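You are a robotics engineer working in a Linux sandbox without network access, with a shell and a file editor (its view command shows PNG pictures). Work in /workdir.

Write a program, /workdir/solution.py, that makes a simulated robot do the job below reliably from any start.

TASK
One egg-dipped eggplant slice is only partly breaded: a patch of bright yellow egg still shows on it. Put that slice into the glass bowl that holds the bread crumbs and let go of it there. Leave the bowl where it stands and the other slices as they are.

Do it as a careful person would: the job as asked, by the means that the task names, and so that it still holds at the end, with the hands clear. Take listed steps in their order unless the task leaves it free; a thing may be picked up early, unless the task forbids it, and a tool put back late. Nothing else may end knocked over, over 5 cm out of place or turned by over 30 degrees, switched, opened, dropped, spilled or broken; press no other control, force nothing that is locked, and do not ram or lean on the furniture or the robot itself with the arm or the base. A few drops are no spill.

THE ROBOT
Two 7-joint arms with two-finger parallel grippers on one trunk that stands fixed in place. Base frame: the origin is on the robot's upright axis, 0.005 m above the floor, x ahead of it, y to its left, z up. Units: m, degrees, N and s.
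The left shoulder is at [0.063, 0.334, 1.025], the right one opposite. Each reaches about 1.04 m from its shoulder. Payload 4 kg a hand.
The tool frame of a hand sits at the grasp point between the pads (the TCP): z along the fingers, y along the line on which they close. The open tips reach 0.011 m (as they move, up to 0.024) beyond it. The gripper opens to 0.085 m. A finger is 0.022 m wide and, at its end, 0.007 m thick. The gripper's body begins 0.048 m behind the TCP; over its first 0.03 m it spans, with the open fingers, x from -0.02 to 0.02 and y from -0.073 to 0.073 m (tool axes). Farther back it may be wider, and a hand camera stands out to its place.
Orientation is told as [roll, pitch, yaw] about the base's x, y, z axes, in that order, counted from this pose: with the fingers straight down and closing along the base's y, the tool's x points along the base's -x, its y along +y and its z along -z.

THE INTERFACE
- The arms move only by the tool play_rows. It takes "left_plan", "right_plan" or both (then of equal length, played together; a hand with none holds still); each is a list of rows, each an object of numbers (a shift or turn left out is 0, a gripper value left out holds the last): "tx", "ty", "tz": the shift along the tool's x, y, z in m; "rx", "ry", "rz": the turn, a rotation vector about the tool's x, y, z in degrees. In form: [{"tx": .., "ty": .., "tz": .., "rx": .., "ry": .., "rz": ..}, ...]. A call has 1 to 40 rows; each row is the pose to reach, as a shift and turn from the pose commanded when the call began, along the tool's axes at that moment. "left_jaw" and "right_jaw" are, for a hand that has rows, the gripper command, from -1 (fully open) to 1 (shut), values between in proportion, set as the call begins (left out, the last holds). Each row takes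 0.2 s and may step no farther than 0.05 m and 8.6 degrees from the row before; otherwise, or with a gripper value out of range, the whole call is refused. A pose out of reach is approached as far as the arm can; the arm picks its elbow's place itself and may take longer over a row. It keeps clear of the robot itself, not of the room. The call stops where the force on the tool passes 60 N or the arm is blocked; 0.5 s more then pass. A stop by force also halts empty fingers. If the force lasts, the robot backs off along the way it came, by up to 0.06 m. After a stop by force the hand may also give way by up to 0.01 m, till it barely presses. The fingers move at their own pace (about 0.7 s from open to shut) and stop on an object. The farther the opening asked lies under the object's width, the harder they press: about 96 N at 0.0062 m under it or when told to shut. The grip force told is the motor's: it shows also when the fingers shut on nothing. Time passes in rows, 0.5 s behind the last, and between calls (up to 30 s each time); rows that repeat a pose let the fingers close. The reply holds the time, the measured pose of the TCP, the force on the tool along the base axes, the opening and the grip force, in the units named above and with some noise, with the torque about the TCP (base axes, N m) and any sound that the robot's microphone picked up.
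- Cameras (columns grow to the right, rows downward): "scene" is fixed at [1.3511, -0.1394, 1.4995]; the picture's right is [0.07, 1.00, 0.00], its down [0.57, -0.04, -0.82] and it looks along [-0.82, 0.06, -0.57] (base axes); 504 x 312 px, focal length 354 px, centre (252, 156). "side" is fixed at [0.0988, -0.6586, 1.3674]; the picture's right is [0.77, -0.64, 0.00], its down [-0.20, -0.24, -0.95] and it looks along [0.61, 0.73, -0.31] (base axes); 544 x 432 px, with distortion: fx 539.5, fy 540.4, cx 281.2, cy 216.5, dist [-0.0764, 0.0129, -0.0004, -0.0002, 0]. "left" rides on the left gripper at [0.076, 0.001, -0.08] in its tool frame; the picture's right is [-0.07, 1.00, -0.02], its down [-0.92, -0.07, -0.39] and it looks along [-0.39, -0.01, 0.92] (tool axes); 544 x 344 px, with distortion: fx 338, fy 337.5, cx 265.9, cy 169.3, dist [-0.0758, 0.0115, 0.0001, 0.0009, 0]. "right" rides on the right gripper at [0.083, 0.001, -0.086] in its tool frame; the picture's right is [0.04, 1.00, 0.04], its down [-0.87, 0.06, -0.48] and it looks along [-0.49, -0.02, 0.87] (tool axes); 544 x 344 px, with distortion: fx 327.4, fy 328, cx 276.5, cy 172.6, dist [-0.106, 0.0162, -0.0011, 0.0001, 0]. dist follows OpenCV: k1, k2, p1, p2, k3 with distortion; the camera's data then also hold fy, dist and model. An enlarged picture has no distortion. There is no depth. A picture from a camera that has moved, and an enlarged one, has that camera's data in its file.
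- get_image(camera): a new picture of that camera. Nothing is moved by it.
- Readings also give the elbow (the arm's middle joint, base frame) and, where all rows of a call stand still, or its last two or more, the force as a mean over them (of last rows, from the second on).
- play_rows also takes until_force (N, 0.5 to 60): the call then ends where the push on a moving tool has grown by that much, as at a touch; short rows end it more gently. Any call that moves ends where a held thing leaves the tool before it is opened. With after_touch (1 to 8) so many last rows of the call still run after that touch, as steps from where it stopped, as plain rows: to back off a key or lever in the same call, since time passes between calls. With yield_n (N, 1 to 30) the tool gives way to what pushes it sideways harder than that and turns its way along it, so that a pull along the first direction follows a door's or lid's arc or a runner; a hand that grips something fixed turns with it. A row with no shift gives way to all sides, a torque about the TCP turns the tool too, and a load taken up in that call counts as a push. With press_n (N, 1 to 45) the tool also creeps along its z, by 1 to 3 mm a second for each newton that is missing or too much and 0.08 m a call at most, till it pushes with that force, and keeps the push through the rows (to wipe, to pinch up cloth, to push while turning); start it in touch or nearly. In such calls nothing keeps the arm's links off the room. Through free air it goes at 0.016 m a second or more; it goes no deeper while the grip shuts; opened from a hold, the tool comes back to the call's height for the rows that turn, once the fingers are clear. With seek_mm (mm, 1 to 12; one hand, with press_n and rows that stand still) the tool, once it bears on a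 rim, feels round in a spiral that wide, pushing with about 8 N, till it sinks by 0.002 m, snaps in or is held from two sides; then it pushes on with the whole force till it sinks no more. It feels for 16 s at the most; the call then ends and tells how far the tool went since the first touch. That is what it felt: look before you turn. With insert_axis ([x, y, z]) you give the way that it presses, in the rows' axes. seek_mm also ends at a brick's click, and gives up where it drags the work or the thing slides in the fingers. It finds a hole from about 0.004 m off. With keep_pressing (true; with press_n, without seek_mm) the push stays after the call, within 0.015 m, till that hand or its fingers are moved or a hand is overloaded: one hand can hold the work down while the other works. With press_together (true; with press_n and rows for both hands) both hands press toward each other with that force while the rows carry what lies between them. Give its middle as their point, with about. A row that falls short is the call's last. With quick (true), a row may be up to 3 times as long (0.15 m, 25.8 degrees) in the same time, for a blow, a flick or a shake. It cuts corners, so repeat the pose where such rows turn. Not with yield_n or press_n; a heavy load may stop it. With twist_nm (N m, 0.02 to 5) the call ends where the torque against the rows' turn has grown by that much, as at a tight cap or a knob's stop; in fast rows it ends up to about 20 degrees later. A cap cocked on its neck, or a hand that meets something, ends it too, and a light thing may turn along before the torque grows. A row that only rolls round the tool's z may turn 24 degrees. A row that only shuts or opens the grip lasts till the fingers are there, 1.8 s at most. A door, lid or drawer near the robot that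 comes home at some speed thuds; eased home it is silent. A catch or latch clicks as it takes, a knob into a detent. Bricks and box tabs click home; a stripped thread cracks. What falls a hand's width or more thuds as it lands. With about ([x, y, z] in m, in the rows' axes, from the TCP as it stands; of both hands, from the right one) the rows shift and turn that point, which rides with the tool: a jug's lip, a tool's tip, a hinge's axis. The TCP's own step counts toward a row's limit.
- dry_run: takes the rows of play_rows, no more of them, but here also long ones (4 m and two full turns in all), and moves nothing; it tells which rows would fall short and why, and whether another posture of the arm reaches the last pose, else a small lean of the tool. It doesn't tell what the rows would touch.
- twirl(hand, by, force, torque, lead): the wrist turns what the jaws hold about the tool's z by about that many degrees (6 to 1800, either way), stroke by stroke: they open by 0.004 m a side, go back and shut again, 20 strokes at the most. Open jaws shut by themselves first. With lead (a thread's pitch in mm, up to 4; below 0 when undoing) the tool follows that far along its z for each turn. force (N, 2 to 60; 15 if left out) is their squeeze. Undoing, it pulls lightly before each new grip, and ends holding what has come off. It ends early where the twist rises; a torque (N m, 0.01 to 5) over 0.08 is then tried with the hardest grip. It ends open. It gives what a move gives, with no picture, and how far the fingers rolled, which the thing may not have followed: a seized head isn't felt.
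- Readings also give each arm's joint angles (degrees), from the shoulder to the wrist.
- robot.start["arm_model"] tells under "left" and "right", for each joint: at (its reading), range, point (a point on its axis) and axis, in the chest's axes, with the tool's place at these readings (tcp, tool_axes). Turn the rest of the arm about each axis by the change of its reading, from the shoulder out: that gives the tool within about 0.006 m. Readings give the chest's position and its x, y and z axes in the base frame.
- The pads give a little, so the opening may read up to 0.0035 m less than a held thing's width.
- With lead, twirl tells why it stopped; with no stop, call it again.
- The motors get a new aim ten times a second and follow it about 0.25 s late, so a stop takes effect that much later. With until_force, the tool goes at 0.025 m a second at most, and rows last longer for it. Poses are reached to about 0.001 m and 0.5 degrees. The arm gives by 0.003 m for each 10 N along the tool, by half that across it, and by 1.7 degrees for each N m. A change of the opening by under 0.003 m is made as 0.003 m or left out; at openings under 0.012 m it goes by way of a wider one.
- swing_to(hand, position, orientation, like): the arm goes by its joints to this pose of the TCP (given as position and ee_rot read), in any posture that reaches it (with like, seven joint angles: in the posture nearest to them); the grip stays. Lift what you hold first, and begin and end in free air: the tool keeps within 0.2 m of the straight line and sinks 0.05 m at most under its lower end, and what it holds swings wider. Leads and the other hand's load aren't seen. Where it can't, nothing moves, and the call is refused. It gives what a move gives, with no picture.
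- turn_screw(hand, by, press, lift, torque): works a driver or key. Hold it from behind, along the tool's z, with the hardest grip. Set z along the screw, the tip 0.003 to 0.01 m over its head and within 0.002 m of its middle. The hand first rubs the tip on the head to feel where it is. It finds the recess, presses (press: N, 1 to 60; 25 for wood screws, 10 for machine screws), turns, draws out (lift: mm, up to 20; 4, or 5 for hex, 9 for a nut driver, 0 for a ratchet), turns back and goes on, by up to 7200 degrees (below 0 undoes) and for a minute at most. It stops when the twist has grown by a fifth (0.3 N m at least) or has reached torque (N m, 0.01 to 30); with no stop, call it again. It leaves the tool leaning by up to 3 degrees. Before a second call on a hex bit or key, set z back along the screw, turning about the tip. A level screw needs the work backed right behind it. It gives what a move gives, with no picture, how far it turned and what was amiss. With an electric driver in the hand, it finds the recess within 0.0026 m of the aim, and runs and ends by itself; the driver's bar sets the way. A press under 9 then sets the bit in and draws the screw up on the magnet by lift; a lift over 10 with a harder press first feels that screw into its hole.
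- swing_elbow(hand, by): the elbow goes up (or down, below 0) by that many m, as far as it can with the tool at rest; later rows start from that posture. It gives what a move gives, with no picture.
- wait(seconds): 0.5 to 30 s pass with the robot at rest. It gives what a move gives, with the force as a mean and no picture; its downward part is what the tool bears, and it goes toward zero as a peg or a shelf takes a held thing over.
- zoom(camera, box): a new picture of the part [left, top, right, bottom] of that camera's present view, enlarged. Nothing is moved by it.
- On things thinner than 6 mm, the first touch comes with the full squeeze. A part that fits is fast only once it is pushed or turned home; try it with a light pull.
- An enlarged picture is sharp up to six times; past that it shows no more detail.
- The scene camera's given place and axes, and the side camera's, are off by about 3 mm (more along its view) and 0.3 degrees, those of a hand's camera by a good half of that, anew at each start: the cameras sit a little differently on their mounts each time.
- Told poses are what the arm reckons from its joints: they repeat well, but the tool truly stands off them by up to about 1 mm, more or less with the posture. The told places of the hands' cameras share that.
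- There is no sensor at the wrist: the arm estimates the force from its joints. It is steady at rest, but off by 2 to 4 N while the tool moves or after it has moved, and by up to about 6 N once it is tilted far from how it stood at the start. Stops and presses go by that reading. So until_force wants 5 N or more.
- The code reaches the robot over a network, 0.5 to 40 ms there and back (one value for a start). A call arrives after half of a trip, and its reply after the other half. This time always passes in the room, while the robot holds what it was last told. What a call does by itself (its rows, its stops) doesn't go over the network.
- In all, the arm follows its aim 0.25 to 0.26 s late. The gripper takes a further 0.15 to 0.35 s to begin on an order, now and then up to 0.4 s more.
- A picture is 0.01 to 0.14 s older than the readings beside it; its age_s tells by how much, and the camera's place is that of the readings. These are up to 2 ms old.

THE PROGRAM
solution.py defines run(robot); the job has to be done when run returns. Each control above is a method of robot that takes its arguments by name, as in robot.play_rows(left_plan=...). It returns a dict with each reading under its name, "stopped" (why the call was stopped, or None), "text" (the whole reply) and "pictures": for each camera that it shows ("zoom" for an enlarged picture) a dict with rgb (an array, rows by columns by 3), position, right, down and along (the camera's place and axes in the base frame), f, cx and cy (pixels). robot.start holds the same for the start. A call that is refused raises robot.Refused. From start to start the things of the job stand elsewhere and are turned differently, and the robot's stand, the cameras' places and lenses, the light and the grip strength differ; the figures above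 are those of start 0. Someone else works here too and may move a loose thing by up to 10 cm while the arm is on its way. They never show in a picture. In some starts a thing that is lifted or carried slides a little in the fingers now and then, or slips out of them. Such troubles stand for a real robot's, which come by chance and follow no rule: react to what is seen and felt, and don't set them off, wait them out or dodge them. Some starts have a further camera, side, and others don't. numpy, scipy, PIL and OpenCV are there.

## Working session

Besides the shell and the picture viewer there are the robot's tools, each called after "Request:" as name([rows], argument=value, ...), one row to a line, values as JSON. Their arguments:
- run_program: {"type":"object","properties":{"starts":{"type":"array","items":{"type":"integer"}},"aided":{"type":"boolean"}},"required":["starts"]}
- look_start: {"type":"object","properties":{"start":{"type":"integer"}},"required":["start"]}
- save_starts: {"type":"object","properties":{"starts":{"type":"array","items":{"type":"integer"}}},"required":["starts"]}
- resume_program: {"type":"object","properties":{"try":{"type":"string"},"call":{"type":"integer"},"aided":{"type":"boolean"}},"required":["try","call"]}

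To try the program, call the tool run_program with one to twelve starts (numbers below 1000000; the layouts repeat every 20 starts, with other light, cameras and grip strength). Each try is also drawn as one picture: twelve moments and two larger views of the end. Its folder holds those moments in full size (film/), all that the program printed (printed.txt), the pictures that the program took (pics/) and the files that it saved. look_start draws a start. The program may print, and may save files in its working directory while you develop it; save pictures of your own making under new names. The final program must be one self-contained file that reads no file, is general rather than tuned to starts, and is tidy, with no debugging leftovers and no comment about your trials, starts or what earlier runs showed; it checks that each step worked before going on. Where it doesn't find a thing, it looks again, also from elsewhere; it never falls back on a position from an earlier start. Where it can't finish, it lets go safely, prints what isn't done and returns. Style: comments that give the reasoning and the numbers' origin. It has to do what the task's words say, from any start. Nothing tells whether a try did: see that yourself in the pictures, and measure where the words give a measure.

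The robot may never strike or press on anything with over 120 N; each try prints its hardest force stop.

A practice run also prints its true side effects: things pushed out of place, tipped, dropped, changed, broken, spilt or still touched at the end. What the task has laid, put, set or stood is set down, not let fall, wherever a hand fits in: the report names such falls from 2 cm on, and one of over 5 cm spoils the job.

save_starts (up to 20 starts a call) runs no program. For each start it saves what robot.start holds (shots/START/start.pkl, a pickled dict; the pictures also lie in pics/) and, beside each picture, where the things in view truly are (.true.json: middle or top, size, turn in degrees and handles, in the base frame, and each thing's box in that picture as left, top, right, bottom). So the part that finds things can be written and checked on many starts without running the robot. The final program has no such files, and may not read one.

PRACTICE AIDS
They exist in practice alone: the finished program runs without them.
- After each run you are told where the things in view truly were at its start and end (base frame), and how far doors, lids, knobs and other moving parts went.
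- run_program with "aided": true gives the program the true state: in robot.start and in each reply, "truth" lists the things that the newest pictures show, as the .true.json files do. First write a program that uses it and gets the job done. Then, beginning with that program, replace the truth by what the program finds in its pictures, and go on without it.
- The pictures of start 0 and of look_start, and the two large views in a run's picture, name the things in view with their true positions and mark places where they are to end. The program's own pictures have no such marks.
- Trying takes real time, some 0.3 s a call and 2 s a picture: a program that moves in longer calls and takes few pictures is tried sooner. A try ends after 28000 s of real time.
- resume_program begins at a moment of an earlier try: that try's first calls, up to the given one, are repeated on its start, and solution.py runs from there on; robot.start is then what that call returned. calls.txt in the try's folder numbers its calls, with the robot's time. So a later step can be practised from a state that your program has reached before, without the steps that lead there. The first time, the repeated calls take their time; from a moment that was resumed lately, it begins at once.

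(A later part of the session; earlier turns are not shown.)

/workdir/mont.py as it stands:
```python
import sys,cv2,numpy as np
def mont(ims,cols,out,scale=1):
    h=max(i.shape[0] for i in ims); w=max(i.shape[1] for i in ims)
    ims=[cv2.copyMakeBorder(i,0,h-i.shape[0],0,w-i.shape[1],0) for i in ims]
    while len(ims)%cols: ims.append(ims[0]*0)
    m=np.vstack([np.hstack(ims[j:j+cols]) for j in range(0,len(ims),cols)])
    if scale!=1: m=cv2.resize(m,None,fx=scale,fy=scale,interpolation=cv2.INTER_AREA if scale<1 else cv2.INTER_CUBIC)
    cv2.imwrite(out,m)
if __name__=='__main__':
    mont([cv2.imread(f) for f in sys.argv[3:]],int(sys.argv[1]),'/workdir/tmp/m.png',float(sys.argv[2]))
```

View /workdir/tmp/m.png

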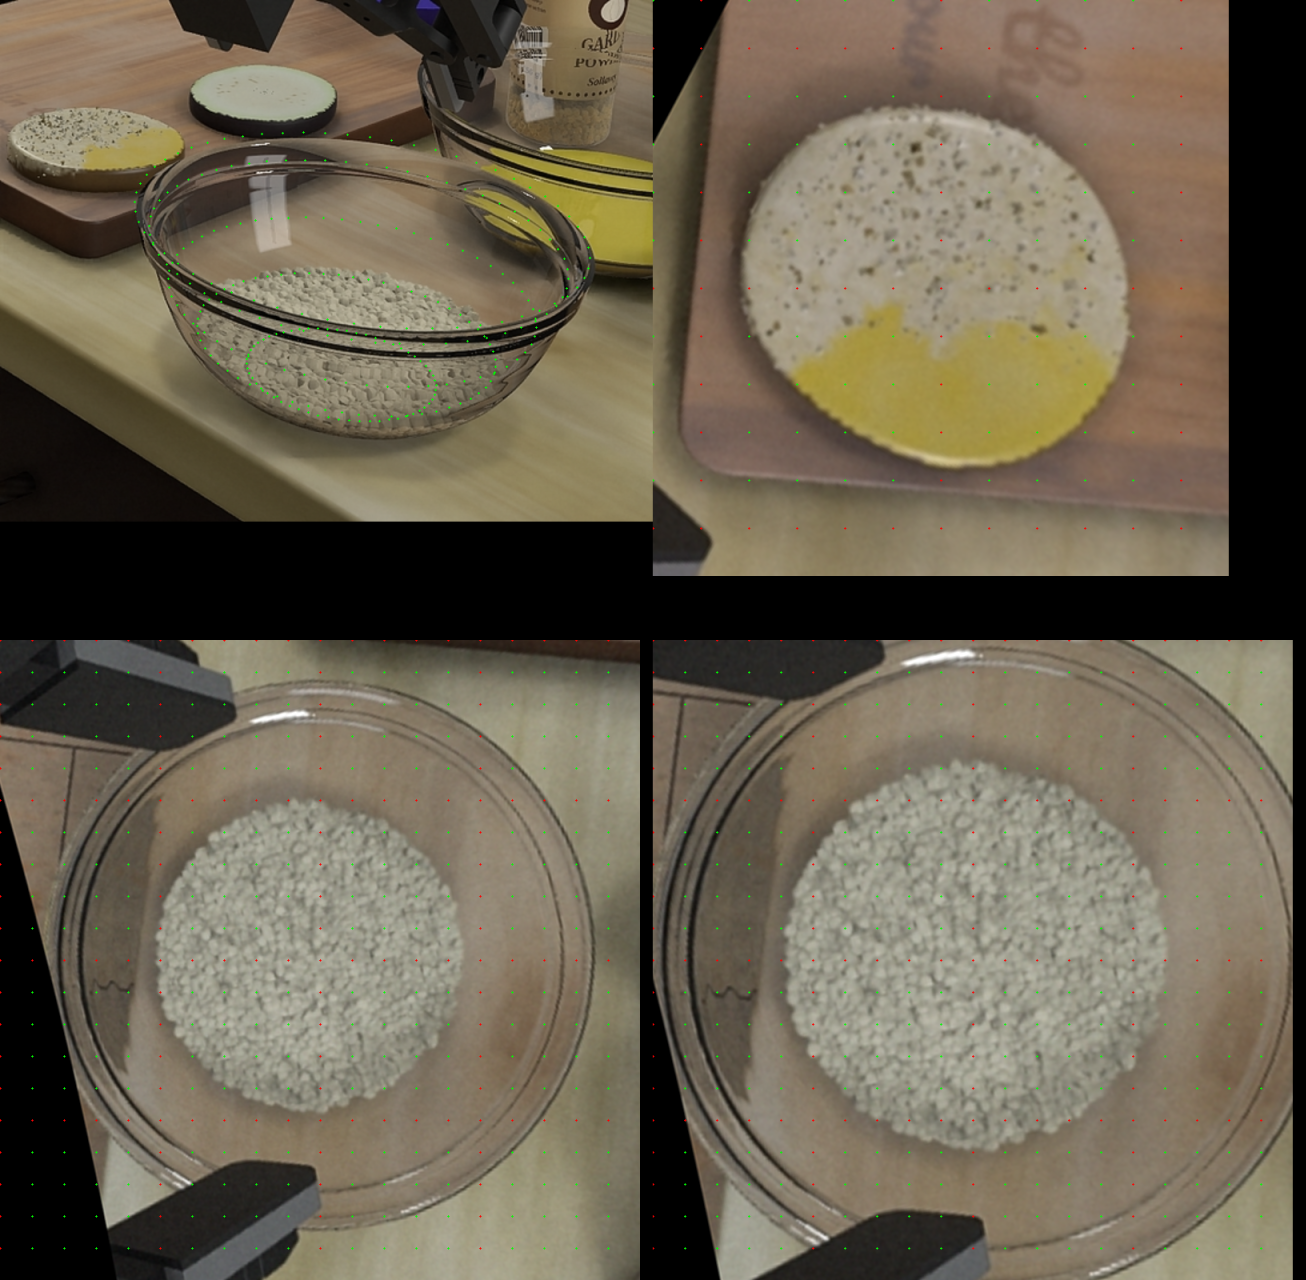

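```bash
cd /workdir; cat > solution.py <<'EOF'
import pickle
import numpy as np
from scipy.spatial.transform import Rotation as Rot
R0=np.diag([-1.,1,-1])
def rot_of(e): return Rot.from_euler('xyz',e,degrees=True).as_matrix()@R0
def eul_of(R): return Rot.from_matrix(R@R0).as_euler('xyz',degrees=True).tolist()
def att(az,tilt): return Rot.from_euler('ZYZ',[az,-tilt,180],degrees=True).as_matrix()@R0
def tip(w): return 0.024-0.0572+np.sqrt(0.0572**2-(w/2-0.006)**2)
UP=np.array([0,0,1.])
SH={'left':np.array([.063,.334,1.025]),'right':np.array([.063,-.329,1.025])}
def lean(H,P,az,lim=0.724):
    for t in range(15,80):
        if np.linalg.norm(P-0.3095*att(az,t)[:,2]-SH[H])<lim: return t
    return 80
def run(robot):
    log=[]; st={'r':robot.start}
    def keep(n,r):
        log.append((n,r))
        if 'time' in r: st['r']=r
        if r['stopped']: print(n,r['stopped'][:70])
        return r
    def go(H,n,P,R,step=0.03,hold=0,**kw):
        p=np.array(st['r'][H+'_position']); r=rot_of(st['r'][H+'_ee_rot'])
        d=r.T@(P-p); a=Rot.from_matrix(r.T@R).as_rotvec(degrees=True)
        k=int(max(1,np.ceil(np.linalg.norm(d)/step),np.ceil(np.linalg.norm(a)/6)))
        rows=[dict(zip(('tx','ty','tz','rx','ry','rz'),map(float,np.r_[d,a]*min(1,i/k)))) for i in range(1,k+1+hold)]
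        return keep(n,robot.play_rows(**{H+'_plan':rows},**kw))
    def jaw(H,w): return keep('jaw%.4f'%w,robot.play_rows(**{H+'_plan':[{}]*3,H+'_jaw':1-2*w/0.085}))
    def truth(r):
        T={t['name']:t for t in r['truth']}
        return np.array(T['egg-dipped eggplant slice']['centre']),T['egg-dipped eggplant slice']['yaw'],np.array(T['crumb bowl']['top'])
    keep('start',robot.start)
    for H,sg in (('left',1),('right',-1)):
        keep('swing',robot.swing_to(hand=H,position=[0.70,0.17*sg,1.22],orientation=eul_of(att(-12*sg,45))))
    for H in SH: r=keep('survey_'+H,robot.get_image(camera=H))
    s,yaw,b=truth(r)
    H='right'; az=np.degrees(np.arctan2(*(b-SH[H])[1::-1])); f=np.array([np.cos(np.radians(az)),np.sin(np.radians(az)),0])
    go('left','away',np.array([0.6,0.36,1.22]),att(-12,45))
    for n,back,up in (('bowl_far',0.08,0.19),('bowl_near',0.0,0.11)):
        P=b-back*f+up*UP; go(H,'m',P,att(az,max(40,lean(H,P,az))),hold=1); r=keep(n,robot.get_image(camera=H))
    go(H,'m',P+0.08*UP-0.1*f,att(az,45)); go(H,'away',np.array([0.6,-0.36,1.22]),att(12,45))
    s,yaw,b=truth(r)
    H='left'; az=yaw-90+3; f=np.array([np.cos(np.radians(az)),np.sin(np.radians(az)),0])
    t=max(42,lean(H,s+0.09*UP,az)); R=att(az,t)
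    go(H,'m',s-0.06*f+0.10*UP,R,hold=1); r=keep('slice_far',robot.get_image(camera=H)); s,yaw,b=truth(r)
    az=yaw-90+3; t=max(42,lean(H,s+0.09*UP,az)); R=att(az,t)
    P=s-0.006*UP-R@[-0.011,0,tip(0.070)]
    go(H,'m',P+0.035*UP,R,hold=2); r=keep('slice_near',robot.get_image(camera=H))
    if np.linalg.norm(truth(r)[0]-s)<0.003:
        r=go(H,'touch',P-0.012*UP,R,step=0.003,until_force=6)
        P=np.array(r[H+'_position'])+0.0055*UP
        go(H,'back',P,R,hold=2)
        out=[]
        for w in 0.0735-0.0031*np.arange(6):
            r=jaw(H,w); out.append((r[H+'_grip_width'],r[H+'_finger_force']))
            if r[H+'_finger_force']>3.4: break
        print(out)
        keep('held',robot.get_image(camera=H))
        r=go(H,'lift',P+0.07*UP,R,step=0.015); keep('lifted',robot.get_image(camera=H)); print('lifted',r[H+'_finger_force'])
        r=go(H,'down',P+0.001*UP,R,step=0.015); print('down',r[H+'_finger_force']); jaw(H,0.085)
        go(H,'lift',P+0.07*UP,R)
    pickle.dump(log,open('log.pkl','wb'))
EOF
```

```text
(no output)
```

Request:
run_program(starts=[1,2,3,4,5,6,7,8,9,10], aided=true)

```text
start 1: the program ran to its end; ended at 48 s after 29 calls; force stops 0; side effects: none; picture: runs/007_start1/film.png
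truly, at the start (base frame, m): egg-dipped eggplant slice middle [0.856, -0.056, 0.931], turned 62.0 degrees; crumb bowl top [0.814, -0.23, 0.911], turned 176.0 degrees
truly, at the end (base frame, m): egg-dipped eggplant slice middle [0.858, -0.057, 0.931], turned 62.0 degrees; crumb bowl top [0.814, -0.23, 0.911], turned 176.0 degrees; raw eggplant slice middle [0.968, -0.071, 0.93], turned 0.0 degrees; wooden cutting board middle [1.026, -0.009, 0.916], turned -8.0 degrees; glass crumb bowl middle [0.814, -0.23, 0.941], turned 176.0 degrees; glass egg bowl middle [1.027, -0.224, 0.941], turned -5.0 degrees; far cart drawer middle [0.947, -0.041, 0.769], slid to 0.0 (shut 0.0, open 0.28); brown jar cap middle [1.116, -0.146, 1.033], turned -1.0 degrees; garlic powder jar middle [1.116, -0.146, 0.972], turned -1.0 degrees; breaded eggplant slice middle [0.906, 0.238, 0.916], turned -6.0 degrees; blue canister lid middle [1.164, -0.024, 0.931], turned -8.0 degrees; breaded eggplant slice middle [0.987, 0.224, 0.915], turned -7.0 degrees; breaded eggplant slice middle [1.068, 0.211, 0.916], turned -7.0 degrees; pepper mill middle [0.953, -0.405, 0.996], turned 67.0 degrees; raw eggplant slice middle [1.199, 0.05, 0.943], turned 12.0 degrees; bread crumb canister middle [1.183, -0.214, 0.992], turned 28.0 degrees
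truly, parts that move: far cart drawer slides from 0 (shut) to 280 (open) mm: 0 at the start, 0 to 0 on the way, 0 at the end
touch stopped in row 16 (left hand): the force on the tool changed by as muc
[(0.0732, 0.1), (0.0703, 0.2), (0.0676, 1.2), (0.0643, 1.9), (0.0619, 2.6), (0.0592, 4.6)]
lifted 4.0
down 4.8

start 2: the program ran to its end; ended at 46 s after 27 calls; force stops 0; side effects: none; picture: runs/007_start2/film.png
truly, at the start (base frame, m): egg-dipped eggplant slice middle [0.871, -0.059, 0.916], turned 62.0 degrees; crumb bowl top [0.84, -0.227, 0.895], turned -1.0 degrees
truly, at the end (base frame, m): egg-dipped eggplant slice middle [0.873, -0.061, 0.916], turned 62.0 degrees; crumb bowl top [0.84, -0.227, 0.895], turned -1.0 degrees; raw eggplant slice middle [0.982, -0.073, 0.915], turned 0.0 degrees; glass crumb bowl middle [0.84, -0.227, 0.925], turned -1.0 degrees; wooden cutting board middle [1.04, -0.01, 0.9], turned -8.0 degrees; glass egg bowl middle [1.036, -0.227, 0.925], turned -7.0 degrees; far cart drawer middle [0.961, -0.041, 0.753], slid to 0.0 (shut 0.0, open 0.28); brown jar cap middle [1.164, -0.132, 1.017], turned 18.0 degrees; garlic powder jar middle [1.164, -0.132, 0.957], turned 18.0 degrees; blue canister lid middle [1.178, -0.025, 0.915], turned -8.0 degrees; breaded eggplant slice middle [0.966, 0.273, 0.9], turned -13.0 degrees; dish soap middle [0.975, -0.407, 1.003], turned 72.0 degrees; bread crumb canister middle [1.192, -0.22, 0.976], turned 26.0 degrees; breaded eggplant slice middle [0.887, 0.295, 0.901], turned -13.0 degrees; raw eggplant slice middle [1.212, 0.051, 0.928], turned 12.0 degrees; breaded eggplant slice middle [1.045, 0.252, 0.9], turned -13.0 degrees
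truly, parts that move: far cart drawer slides from 0 (shut) to 280 (open) mm: 0 at the start, 0 to 0 on the way, 0 at the end
touch stopped in row 16 (left hand): the force on the tool changed by as muc
jaw0.0642 stopped in row 3 (left hand): the held thing left the tool; the comman
[(0.0733, 0.0), (0.0703, 0.1), (0.0655, 1.6), (0.0707, 9.0)]
lifted 2.5
down 3.0

start 3: the program ran to its end; ended at 47 s after 27 calls; force stops 0; side effects: none; picture: runs/007_start3/film.png
truly, at the start (base frame, m): egg-dipped eggplant slice middle [0.894, -0.028, 0.932], turned 66.0 degrees; crumb bowl top [0.856, -0.195, 0.911], turned 172.0 degrees
truly, at the end (base frame, m): egg-dipped eggplant slice middle [0.894, -0.027, 0.932], turned 66.0 degrees; crumb bowl top [0.856, -0.195, 0.911], turned 172.0 degrees; raw eggplant slice middle [1.006, -0.035, 0.931], turned 4.0 degrees; glass crumb bowl middle [0.856, -0.195, 0.941], turned 172.0 degrees; wooden cutting board middle [1.06, 0.032, 0.916], turned -4.0 degrees; glass egg bowl middle [1.055, -0.19, 0.941], turned -6.0 degrees; far cart drawer middle [0.977, -0.006, 0.769], slid to 0.0 (shut 0.0, open 0.28); brown jar cap middle [1.188, -0.086, 1.033], turned 45.0 degrees; garlic powder jar middle [1.188, -0.086, 0.973], turned 45.0 degrees; breaded eggplant slice middle [0.906, 0.271, 0.917], turned 0.0 degrees; breaded eggplant slice middle [0.986, 0.255, 0.916], turned -6.0 degrees; blue canister lid middle [1.198, 0.026, 0.931], turned -4.0 degrees; breaded eggplant slice middle [1.068, 0.243, 0.916], turned -5.0 degrees; pepper mill middle [0.982, -0.355, 0.996], turned 135.0 degrees; bread crumb canister middle [1.211, -0.18, 0.992], turned 27.0 degrees; raw eggplant slice middle [1.227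, 0.103, 0.944], turned 16.0 degrees
truly, parts that move: far cart drawer slides from 0 (shut) to 280 (open) mm: 0 at the start, 0 to 0 on the way, 0 at the end; foil seal turns from 0 (shut) to 150 (open) degrees: 12 at the start, 12 to 12 on the way, 12 at the end
touch stopped in row 15 (left hand): the force on the tool changed by as muc
[(0.0733, 0.1), (0.0703, 0.6), (0.0659, 3.1), (0.0624, 5.2)]
lifted 5.2
down 4.5

start 4: the program ran to its end; ended at 48 s after 28 calls; force stops 0; side effects: none; picture: runs/007_start4/film.png
truly, at the start (base frame, m): egg-dipped eggplant slice middle [0.896, 0.06, 0.929], turned 66.0 degrees; crumb bowl top [0.859, -0.16, 0.909], turned -178.0 degrees
truly, at the end (base frame, m): egg-dipped eggplant slice middle [0.898, 0.058, 0.929], turned 66.0 degrees; crumb bowl top [0.859, -0.16, 0.909], turned -178.0 degrees; raw eggplant slice middle [1.008, 0.054, 0.928], turned 4.0 degrees; wooden cutting board middle [1.062, 0.121, 0.913], turned -4.0 degrees; glass crumb bowl middle [0.859, -0.16, 0.939], turned -178.0 degrees; glass egg bowl middle [1.059, -0.1, 0.939], turned -4.0 degrees; far cart drawer middle [0.975, 0.081, 0.767], slid to 0.0 (shut 0.0, open 0.28); brown jar cap middle [1.146, -0.02, 1.031], turned 0.0 degrees; garlic powder jar middle [1.146, -0.02, 0.97], turned 0.0 degrees; breaded eggplant slice middle [0.97, 0.337, 0.913], turned -4.0 degrees; blue canister lid middle [1.2, 0.116, 0.929], turned -4.0 degrees; breaded eggplant slice middle [1.055, 0.329, 0.914], turned -4.0 degrees; bread crumb canister middle [1.215, -0.085, 0.99], turned 29.0 degrees; foil seal middle [1.223, -0.086, 1.085], turned to 12.0 degrees (shut 0.0, open 150.0); raw eggplant slice middle [1.229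, 0.194, 0.941], turned 16.0 degrees; foil-lined baking pan middle [1.027, 0.391, 0.917], turned -5.0 degrees
truly, parts that move: egg carton lid turns from 0 (shut) to 150 (open) degrees: -0 at the start, -0 to -0 on the way, -0 at the end; far cart drawer slides from 0 (shut) to 280 (open) mm: 0 at the start, 0 to 0 on the way, 0 at the end; foil seal turns from 0 (shut) to 150 (open) degrees: 12 at the start, 12 to 12 on the way, 12 at the end
touch stopped in row 16 (left hand): the force on the tool changed by as muc
[(0.0732, 0.0), (0.0705, 1.1), (0.068, 1.2), (0.0644, 2.8), (0.0623, 4.0)]
lifted 3.5
down 3.4

start 5: the program ran to its end; ended at 48 s after 28 calls; force stops 0; side effects: none; picture: runs/007_start5/film.png
truly, at the start (base frame, m): egg-dipped eggplant slice middle [0.841, 0.116, 0.925], turned 75.0 degrees; crumb bowl top [0.83, -0.062, 0.904], turned 178.0 degrees
truly, at the end (base frame, m): egg-dipped eggplant slice middle [0.843, 0.116, 0.925], turned 75.0 degrees; crumb bowl top [0.83, -0.062, 0.904], turned 178.0 degrees; raw eggplant slice middle [0.953, 0.126, 0.924], turned 13.0 degrees; wooden cutting board middle [0.995, 0.2, 0.909], turned 5.0 degrees; glass crumb bowl middle [0.83, -0.062, 0.935], turned 178.0 degrees; glass egg bowl middle [1.032, -0.014, 0.935], turned 5.0 degrees; far cart drawer middle [0.921, 0.153, 0.763], slid to 0.0 (shut 0.0, open 0.28); brown jar cap middle [1.106, 0.078, 1.027], turned 9.0 degrees; garlic powder jar middle [1.106, 0.078, 0.966], turned 9.0 degrees; breaded eggplant slice middle [0.805, 0.415, 0.91], turned 3.0 degrees; breaded eggplant slice middle [0.891, 0.415, 0.909], turned 3.0 degrees; blue canister lid middle [1.133, 0.217, 0.924], turned 5.0 degrees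; breaded eggplant slice middle [0.977, 0.416, 0.91], turned 3.0 degrees; bread crumb canister middle [1.183, 0.023, 0.986], turned 38.0 degrees; raw eggplant slice middle [1.15, 0.298, 0.937], turned 25.0 degrees; raw eggplant slice middle [1.153, 0.301, 0.925], turned 45.0 degrees
truly, parts that move: far cart drawer slides from 0 (shut) to 280 (open) mm: 0 at the start, 0 to 0 on the way, 0 at the end
touch stopped in row 16 (left hand): the force on the tool changed by as muc
[(0.0743, 0.1), (0.0703, 0.7), (0.0676, 0.9), (0.0649, 2.1), (0.0601, 5.2)]
lifted 4.1
down 3.7

start 6: the program ran to its end; ended at 49 s after 28 calls; force stops 0; side effects: none; picture: runs/007_start6/film.png
truly, at the start (base frame, m): egg-dipped eggplant slice middle [0.861, 0.066, 0.923], turned 70.0 degrees; crumb bowl top [0.842, -0.135, 0.903], turned -93.0 degrees
truly, at the end (base frame, m): egg-dipped eggplant slice middle [0.863, 0.064, 0.923], turned 66.0 degrees; crumb bowl top [0.842, -0.135, 0.903], turned -93.0 degrees; raw eggplant slice middle [0.973, 0.067, 0.922], turned 8.0 degrees; wooden cutting board middle [1.022, 0.138, 0.908], turned 0.0 degrees; glass crumb bowl middle [0.842, -0.135, 0.933], turned -93.0 degrees; glass egg bowl middle [1.035, -0.083, 0.933], turned 0.0 degrees; far cart drawer middle [0.938, 0.092, 0.761], slid to 0.0 (shut 0.0, open 0.28); breaded eggplant slice middle [0.835, 0.351, 0.908], turned 1.0 degrees; breaded eggplant slice middle [0.918, 0.347, 0.907], turned 0.0 degrees; breaded eggplant slice middle [1.0, 0.344, 0.908], turned 1.0 degrees; raw eggplant slice middle [1.184, 0.222, 0.935], turned 20.0 degrees; foil-lined baking pan middle [0.969, 0.405, 0.912], turned -1.0 degrees; breaded eggplant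 slice middle [1.087, 0.35, 0.908], turned 0.0 degrees; breaded eggplant slice middle [0.85, 0.453, 0.907], turned 0.0 degrees; breaded eggplant slice middle [0.939, 0.453, 0.907], turned 1.0 degrees; raw eggplant slice middle [0.885, -0.4, 0.934], turned 100.0 degrees
truly, parts that move: far cart drawer slides from 0 (shut) to 280 (open) mm: 0 at the start, 0 to 0 on the way, 0 at the end; egg carton lid turns from 0 (shut) to 150 (open) degrees: -0 at the start, -0 to -0 on the way, -0 at the end
touch stopped in row 16 (left hand): the force on the tool changed by as muc
[(0.0732, 0.0), (0.0708, 0.8), (0.068, 1.6), (0.0652, 3.3), (0.0628, 4.9)]
lifted 4.6
down 4.9

start 7: the program ran to its end; ended at 51 s after 28 calls; force stops 0; side effects: none; picture: runs/007_start7/film.png
truly, at the start (base frame, m): egg-dipped eggplant slice middle [0.887, 0.205, 0.926], turned 76.0 degrees; crumb bowl top [0.89, 0.051, 0.906], turned -174.0 degrees
truly, at the end (base frame, m): egg-dipped eggplant slice middle [0.891, 0.205, 0.926], turned 75.0 degrees; crumb bowl top [0.89, 0.051, 0.906], turned -174.0 degrees; raw eggplant slice middle [0.999, 0.218, 0.925], turned 14.0 degrees; glass crumb bowl middle [0.89, 0.051, 0.936], turned -174.0 degrees; wooden cutting board middle [1.04, 0.292, 0.91], turned 6.0 degrees; glass egg bowl middle [1.076, 0.074, 0.936], turned 6.0 degrees; far cart drawer middle [0.961, 0.238, 0.764], slid to 0.0 (shut 0.0, open 0.28); brown jar cap middle [1.147, 0.168, 1.028], turned 10.0 degrees; garlic powder jar middle [1.147, 0.168, 0.967], turned 10.0 degrees; breaded eggplant slice middle [0.827, 0.485, 0.911], turned 6.0 degrees; breaded eggplant slice middle [0.913, 0.49, 0.91], turned 6.0 degrees; can of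 tomatoes middle [1.027, -0.074, 0.956], turned -32.0 degrees; blue canister lid middle [1.177, 0.312, 0.926], turned 6.0 degrees; breaded eggplant slice middle [0.998, 0.496, 0.911], turned 6.0 degrees; bread crumb canister middle [1.226, 0.115, 0.987], turned 39.0 degrees; foil seal middle [1.234, 0.116, 1.082], turned to 12.0 degrees (shut 0.0, open 150.0)
truly, parts that move: far cart drawer slides from 0 (shut) to 280 (open) mm: 0 at the start, 0 to 0 on the way, 0 at the end; foil seal turns from 0 (shut) to 150 (open) degrees: 12 at the start, 12 to 12 on the way, 12 at the end
touch stopped in row 16 (left hand): the force on the tool changed by as muc
[(0.0733, 0.2), (0.0704, 0.6), (0.0669, 1.7), (0.064, 2.2), (0.0616, 4.1)]
lifted 3.6
down 2.7

start 8: the program ran to its end; ended at 50 s after 29 calls; force stops 0; side effects: none; picture: runs/007_start8/film.png
truly, at the start (base frame, m): egg-dipped eggplant slice middle [0.829, 0.142, 0.929], turned 76.0 degrees; crumb bowl top [0.807, -0.02, 0.909], turned -85.0 degrees
truly, at the end (base frame, m): egg-dipped eggplant slice middle [0.832, 0.143, 0.929], turned 76.0 degrees; crumb bowl top [0.807, -0.02, 0.909], turned -85.0 degrees; raw eggplant slice middle [0.94, 0.155, 0.928], turned 14.0 degrees; glass crumb bowl middle [0.807, -0.02, 0.939], turned -85.0 degrees; wooden cutting board middle [0.982, 0.23, 0.913], turned 6.0 degrees; glass egg bowl middle [1.017, 0.012, 0.939], turned 6.0 degrees; far cart drawer middle [0.903, 0.175, 0.767], slid to 0.0 (shut 0.0, open 0.28); brown jar cap middle [1.089, 0.105, 1.031], turned 10.0 degrees; garlic powder jar middle [1.089, 0.105, 0.97], turned 10.0 degrees; breaded eggplant slice middle [0.782, 0.428, 0.914], turned 17.0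 degrees; breaded eggplant slice middle [0.864, 0.448, 0.913], turned 17.0 degrees; blue canister lid middle [1.119, 0.249, 0.929], turned 6.0 degrees; pepper mill middle [1.002, -0.164, 0.994], turned 175.0 degrees; bread crumb canister middle [1.168, 0.053, 0.99], turned 39.0 degrees; breaded eggplant slice middle [0.945, 0.469, 0.914], turned 17.0 degrees; raw eggplant slice middle [1.134, 0.33, 0.941], turned 26.0 degrees
truly, parts that move: far cart drawer slides from 0 (shut) to 280 (open) mm: 0 at the start, 0 to 0 on the way, 0 at the end
touch stopped in row 16 (left hand): the force on the tool changed by as muc
[(0.0733, 0.4), (0.0707, 0.6), (0.068, 1.3), (0.0648, 1.5), (0.0621, 2.5), (0.0595, 4.3)]
lifted 3.6
down 3.7

start 9: the program ran to its end; ended at 48 s after 28 calls; force stops 0; side effects: none; picture: runs/007_start9/film.png
truly, at the start (base frame, m): egg-dipped eggplant slice middle [0.843, 0.053, 0.933], turned 66.0 degrees; crumb bowl top [0.808, -0.097, 0.913], turned -91.0 degrees
truly, at the end (base frame, m): egg-dipped eggplant slice middle [0.845, 0.052, 0.933], turned 65.0 degrees; crumb bowl top [0.808, -0.097, 0.913], turned -91.0 degrees; raw eggplant slice middle [0.955, 0.045, 0.932], turned 4.0 degrees; glass crumb bowl middle [0.808, -0.097, 0.943], turned -91.0 degrees; wooden cutting board middle [1.009, 0.111, 0.918], turned -4.0 degrees; glass egg bowl middle [1.012, -0.105, 0.943], turned -4.0 degrees; far cart drawer middle [0.928, 0.076, 0.771], slid to 0.0 (shut 0.0, open 0.28); breaded eggplant slice middle [0.839, 0.344, 0.918], turned -4.0 degrees; breaded eggplant slice middle [0.924, 0.334, 0.917], turned -4.0 degrees; blue canister lid middle [1.147, 0.105, 0.933], turned -4.0 degrees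; breaded eggplant slice middle [1.009, 0.325, 0.918], turned -4.0 degrees; can of tomatoes middle [0.939, -0.265, 0.963], turned -92.0 degrees; raw eggplant slice middle [0.839, -0.41, 0.944], turned 96.0 degrees; foil-lined baking pan middle [0.982, 0.386, 0.921], turned -5.0 degrees; raw eggplant slice middle [0.843, -0.407, 0.932], turned 46.0 degrees; raw eggplant slice middle [0.842, -0.409, 0.92], turned -4.0 degrees
truly, parts that move: far cart drawer slides from 0 (shut) to 280 (open) mm: 0 at the start, 0 to 0 on the way, 0 at the end
touch stopped in row 16 (left hand): the force on the tool changed by as muc
[(0.0733, 0.1), (0.0704, 0.3), (0.068, 1.6), (0.0648, 3.3), (0.0627, 4.3)]
lifted 3.8
down 4.0

start 10: the program ran to its end; ended at 50 s after 29 calls; force stops 0; side effects: none; picture: runs/007_start10/film.png
truly, at the start (base frame, m): egg-dipped eggplant slice middle [0.837, -0.005, 0.922], turned 61.0 degrees; crumb bowl top [0.804, -0.187, 0.901], turned 3.0 degrees
truly, at the end (base frame, m): egg-dipped eggplant slice middle [0.839, -0.007, 0.922], turned 61.0 degrees; crumb bowl top [0.804, -0.187, 0.901], turned 3.0 degrees; raw eggplant slice middle [0.948, -0.021, 0.921], turned -1.0 degrees; wooden cutting board middle [1.007, 0.041, 0.906], turned -9.0 degrees; glass crumb bowl middle [0.804, -0.187, 0.932], turned 3.0 degrees; glass egg bowl middle [1.005, -0.179, 0.932], turned -5.0 degrees; far cart drawer middle [0.923, 0.003, 0.76], slid to 0.0 (shut 0.0, open 0.28); brown jar cap middle [1.093, -0.1, 1.024], turned -1.0 degrees; garlic powder jar middle [1.093, -0.1, 0.963], turned -1.0 degrees; breaded eggplant slice middle [0.838, 0.276, 0.907], turned -5.0 degrees; breaded eggplant slice middle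 [0.924, 0.265, 0.906], turned -5.0 degrees; blue canister lid middle [1.145, 0.024, 0.921], turned -9.0 degrees; breaded eggplant slice middle [1.009, 0.255, 0.907], turned -5.0 degrees; foil-lined baking pan middle [0.981, 0.313, 0.911], turned -6.0 degrees; raw eggplant slice middle [1.18, 0.099, 0.934], turned 11.0 degrees; bread crumb canister middle [1.161, -0.167, 0.983], turned 28.0 degrees
truly, parts that move: far cart drawer slides from 0 (shut) to 280 (open) mm: 0 at the start, 0 to 0 on the way, 0 at the end; foil seal turns from 0 (shut) to 150 (open) degrees: 12 at the start, 12 to 12 on the way, 12 at the end
touch stopped in row 16 (left hand): the force on the tool changed by as muc
[(0.0732, 0.1), (0.0704, 0.2), (0.0677, 0.9), (0.0643, 2.0), (0.062, 3.4), (0.0592, 4.6)]
lifted 4.5
down 4.9
```

```bash
cd /workdir; python3 -c "
import pickle,cv2,numpy as np
from mont import mont
L=pickle.load(open('runs/007_start2/log.pkl','rb'))
for n,r in L[-13:]:
    t=[t for t in r['truth'] if t['name'].startswith('egg-d')][0]
    print(n,r.get('time'),[r.get('left_'+k) for k in ('position','force','grip_width','finger_force')],t['centre'],t['tilt'])
ims=[]
for i in range(1,11):
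    L=dict(pickle.load(open(f'runs/007_start{i}/log.pkl','rb')))
    print(i,[(t['size']) for t in L['bowl_far']['truth'] if t['name'] in ('glass crumb bowl','wooden cutting board')],L['touch']['left_position'],L['touch']['left_ee_rot'],[t['foot_top_z'] for t in L['start']['truth'] if 'foot_top_z' in t][0])
    for h in ('left','right'):
        im=np.ascontiguousarray(L['survey_'+h]['pictures'][h]['rgb'][...,::-1]); cv2.putText(im,str(i),(5,25),0,0.8,(0,0,255),2); ims.append(im)
mont(ims,4,'tmp/m.png',0.8)
"
```

```text
slice_near None [None, None, None, None] [0.871, -0.059, 0.916] 0
touch 33.6 [[0.8686, -0.0593, 0.9255], [-2.6, 1.2, 0.7], 0.0851, 0.1] [0.871, -0.059, 0.916] 0
back 34.7 [[0.8694, -0.0582, 0.9305], [-0.1, 0.9, -1.6], 0.0851, 0.1] [0.871, -0.059, 0.916] 0
jaw0.0735 36.2 [[0.8694, -0.0583, 0.9304], [-0.1, 0.9, -1.6], 0.0733, 0.0] [0.871, -0.059, 0.916] 0
jaw0.0704 37.3 [[0.8694, -0.0584, 0.9309], [-0.4, 0.0, -0.8], 0.0703, 0.1] [0.871, -0.059, 0.916] 0
jaw0.0673 38.8 [[0.8695, -0.0583, 0.9314], [-0.6, 0.0, -0.3], 0.0655, 1.6] [0.872, -0.06, 0.916] 0
jaw0.0642 40.1 [[0.8687, -0.0583, 0.93], [-0.2, -0.5, 0.4], 0.0707, 9.0] [0.872, -0.06, 0.916] 0
held None [None, None, None, None] [0.872, -0.06, 0.916] 0
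lift 41.6 [[0.8687, -0.0593, 1.001], [0.4, -1.4, -1.6], 0.0611, 2.5] [0.873, -0.062, 0.985] 0
lifted None [None, None, None, None] [0.873, -0.062, 0.985] 0
down 43.1 [[0.8689, -0.0591, 0.932], [-0.8, -0.7, -0.4], 0.0611, 3.0] [0.873, -0.061, 0.916] 0
jaw0.0850 44.9 [[0.8688, -0.0591, 0.932], [-1.1, -0.8, -0.9], 0.0851, 0.0] [0.873, -0.061, 0.916] 0
lift 46.1 [[0.8687, -0.0586, 1.0005], [0.7, -0.7, -1.0], 0.0851, 0.1] [0.873, -0.061, 0.916] 0
1 [[0.174, 0.172, 0.07], [0.437, 0.242, 0.02]] [0.854, -0.0551, 0.9393] [-0.2, 42.0, 154.8] [0.925, 0.937]
2 [[0.174, 0.172, 0.07], [0.437, 0.242, 0.02]] [0.8686, -0.0593, 0.9255] [0.0, 42.0, 155.0] [0.91, 0.922]
3 [[0.174, 0.172, 0.07], [0.437, 0.242, 0.02]] [0.8901, -0.0268, 0.9434] [-0.1, 45.1, 158.9] [0.926, 0.938]
4 [[0.174, 0.172, 0.07]] [0.8939, 0.0603, 0.9385] [0.0, 42.0, 159.3] [0.923, 0.935]
5 [[0.174, 0.172, 0.07], [0.437, 0.242, 0.02]] [0.8384, 0.1168, 0.9344] [0.0, 42.3, 168.1] [0.919, 0.931]
6 [[0.174, 0.172, 0.07], [0.437, 0.242, 0.02]] [0.8591, 0.0671, 0.9321] [0.0, 42.3, 163.1] [0.917, 0.929]
7 [[0.174, 0.172, 0.07], [0.437, 0.242, 0.02]] [0.885, 0.2056, 0.9371] [-0.2, 42.4, 168.8] [0.92, 0.932]
8 [[0.174, 0.172, 0.07], [0.437, 0.242, 0.02]] [0.8262, 0.1427, 0.9382] [0.2, 42.4, 169.2] [0.923, 0.935]
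9 [[0.174, 0.172, 0.07], [0.437, 0.242, 0.02]] [0.8408, 0.0544, 0.9432] [0.0, 42.3, 159.0] [0.927, 0.939]
10 [[0.174, 0.172, 0.07], [0.437, 0.242, 0.02]] [0.8346, -0.0042, 0.9314] [-0.1, 42.2, 153.9] [0.916, 0.928]
```

View /workdir/tmp/m.png

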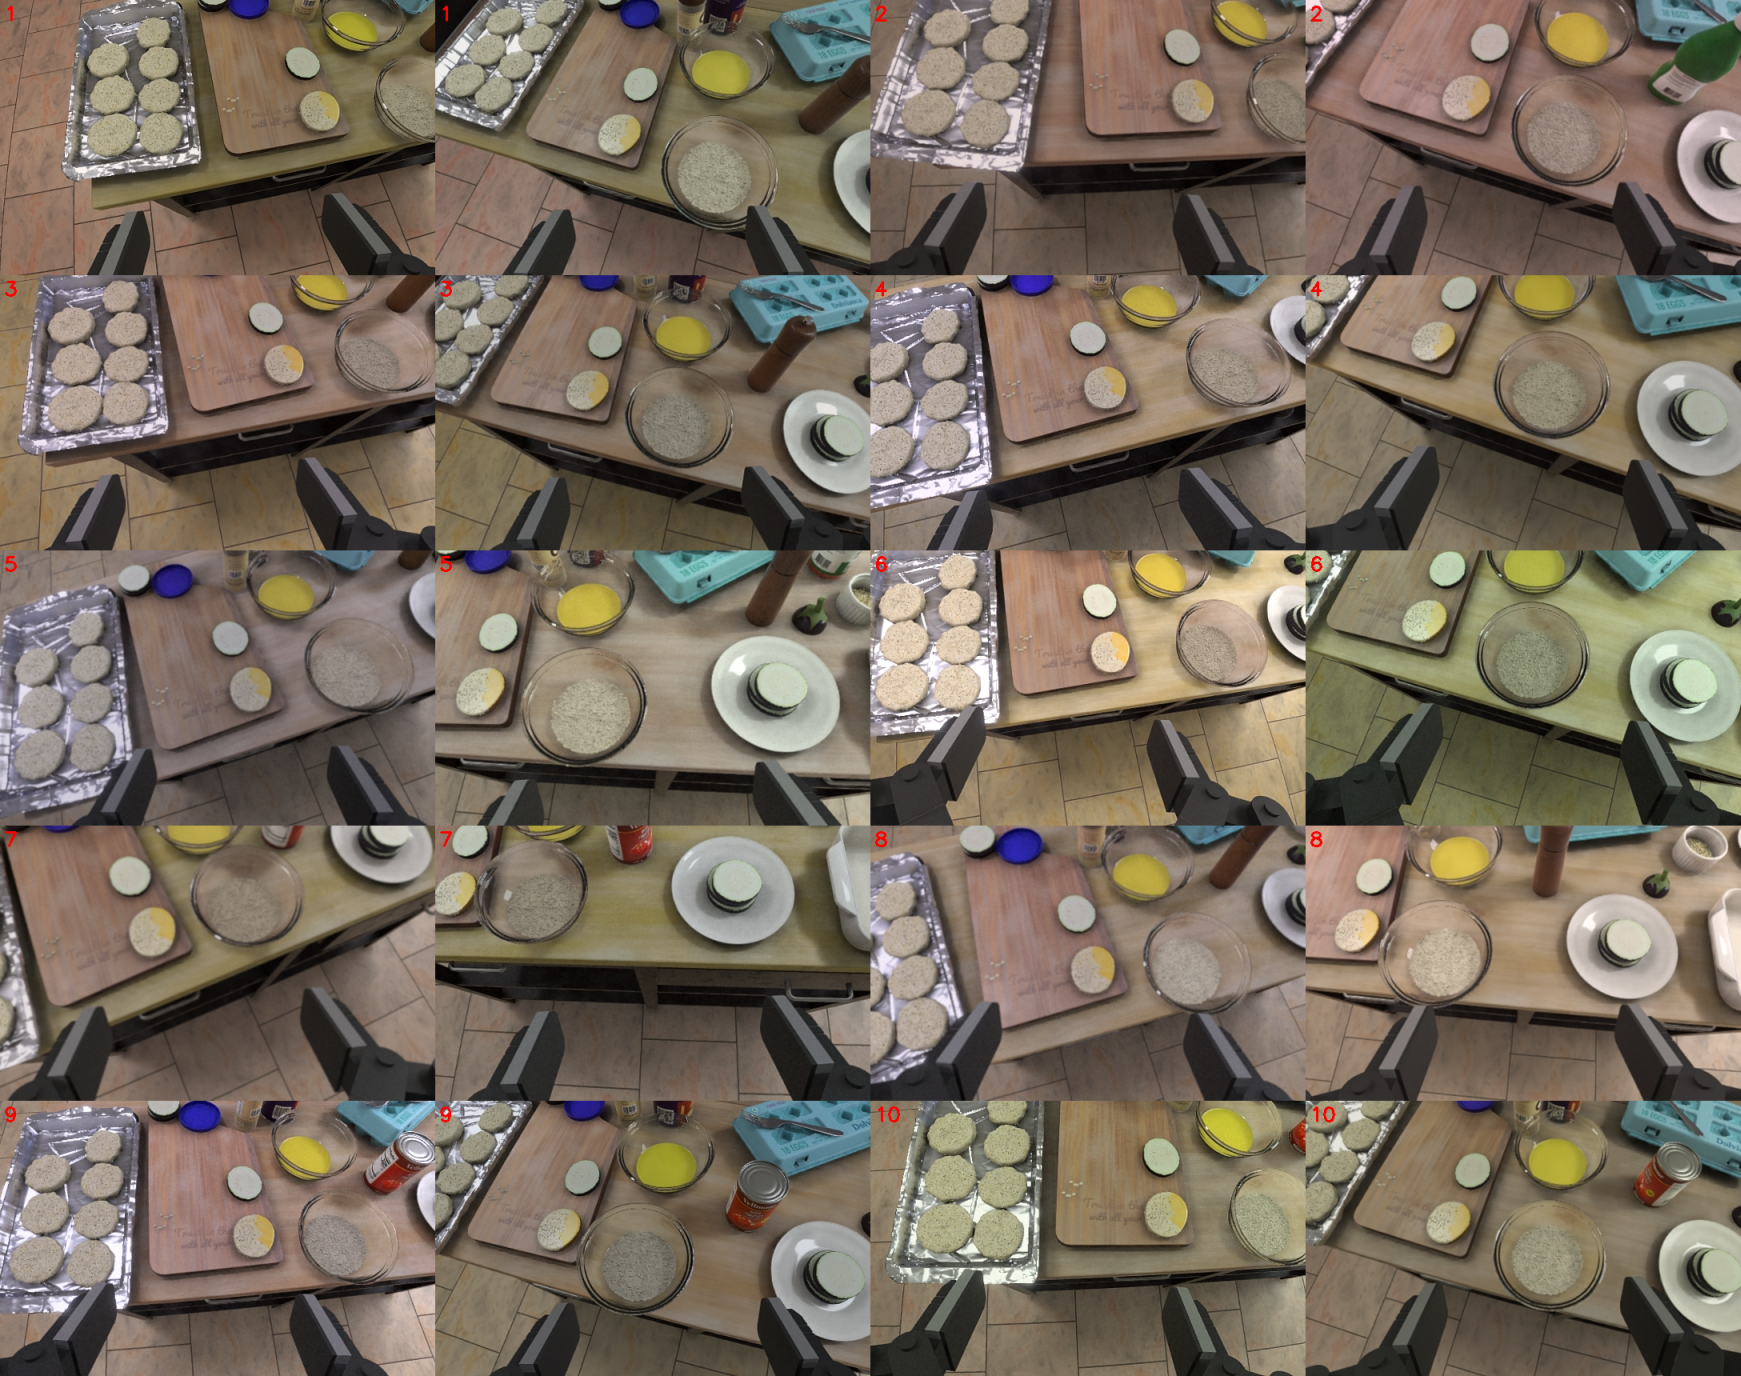

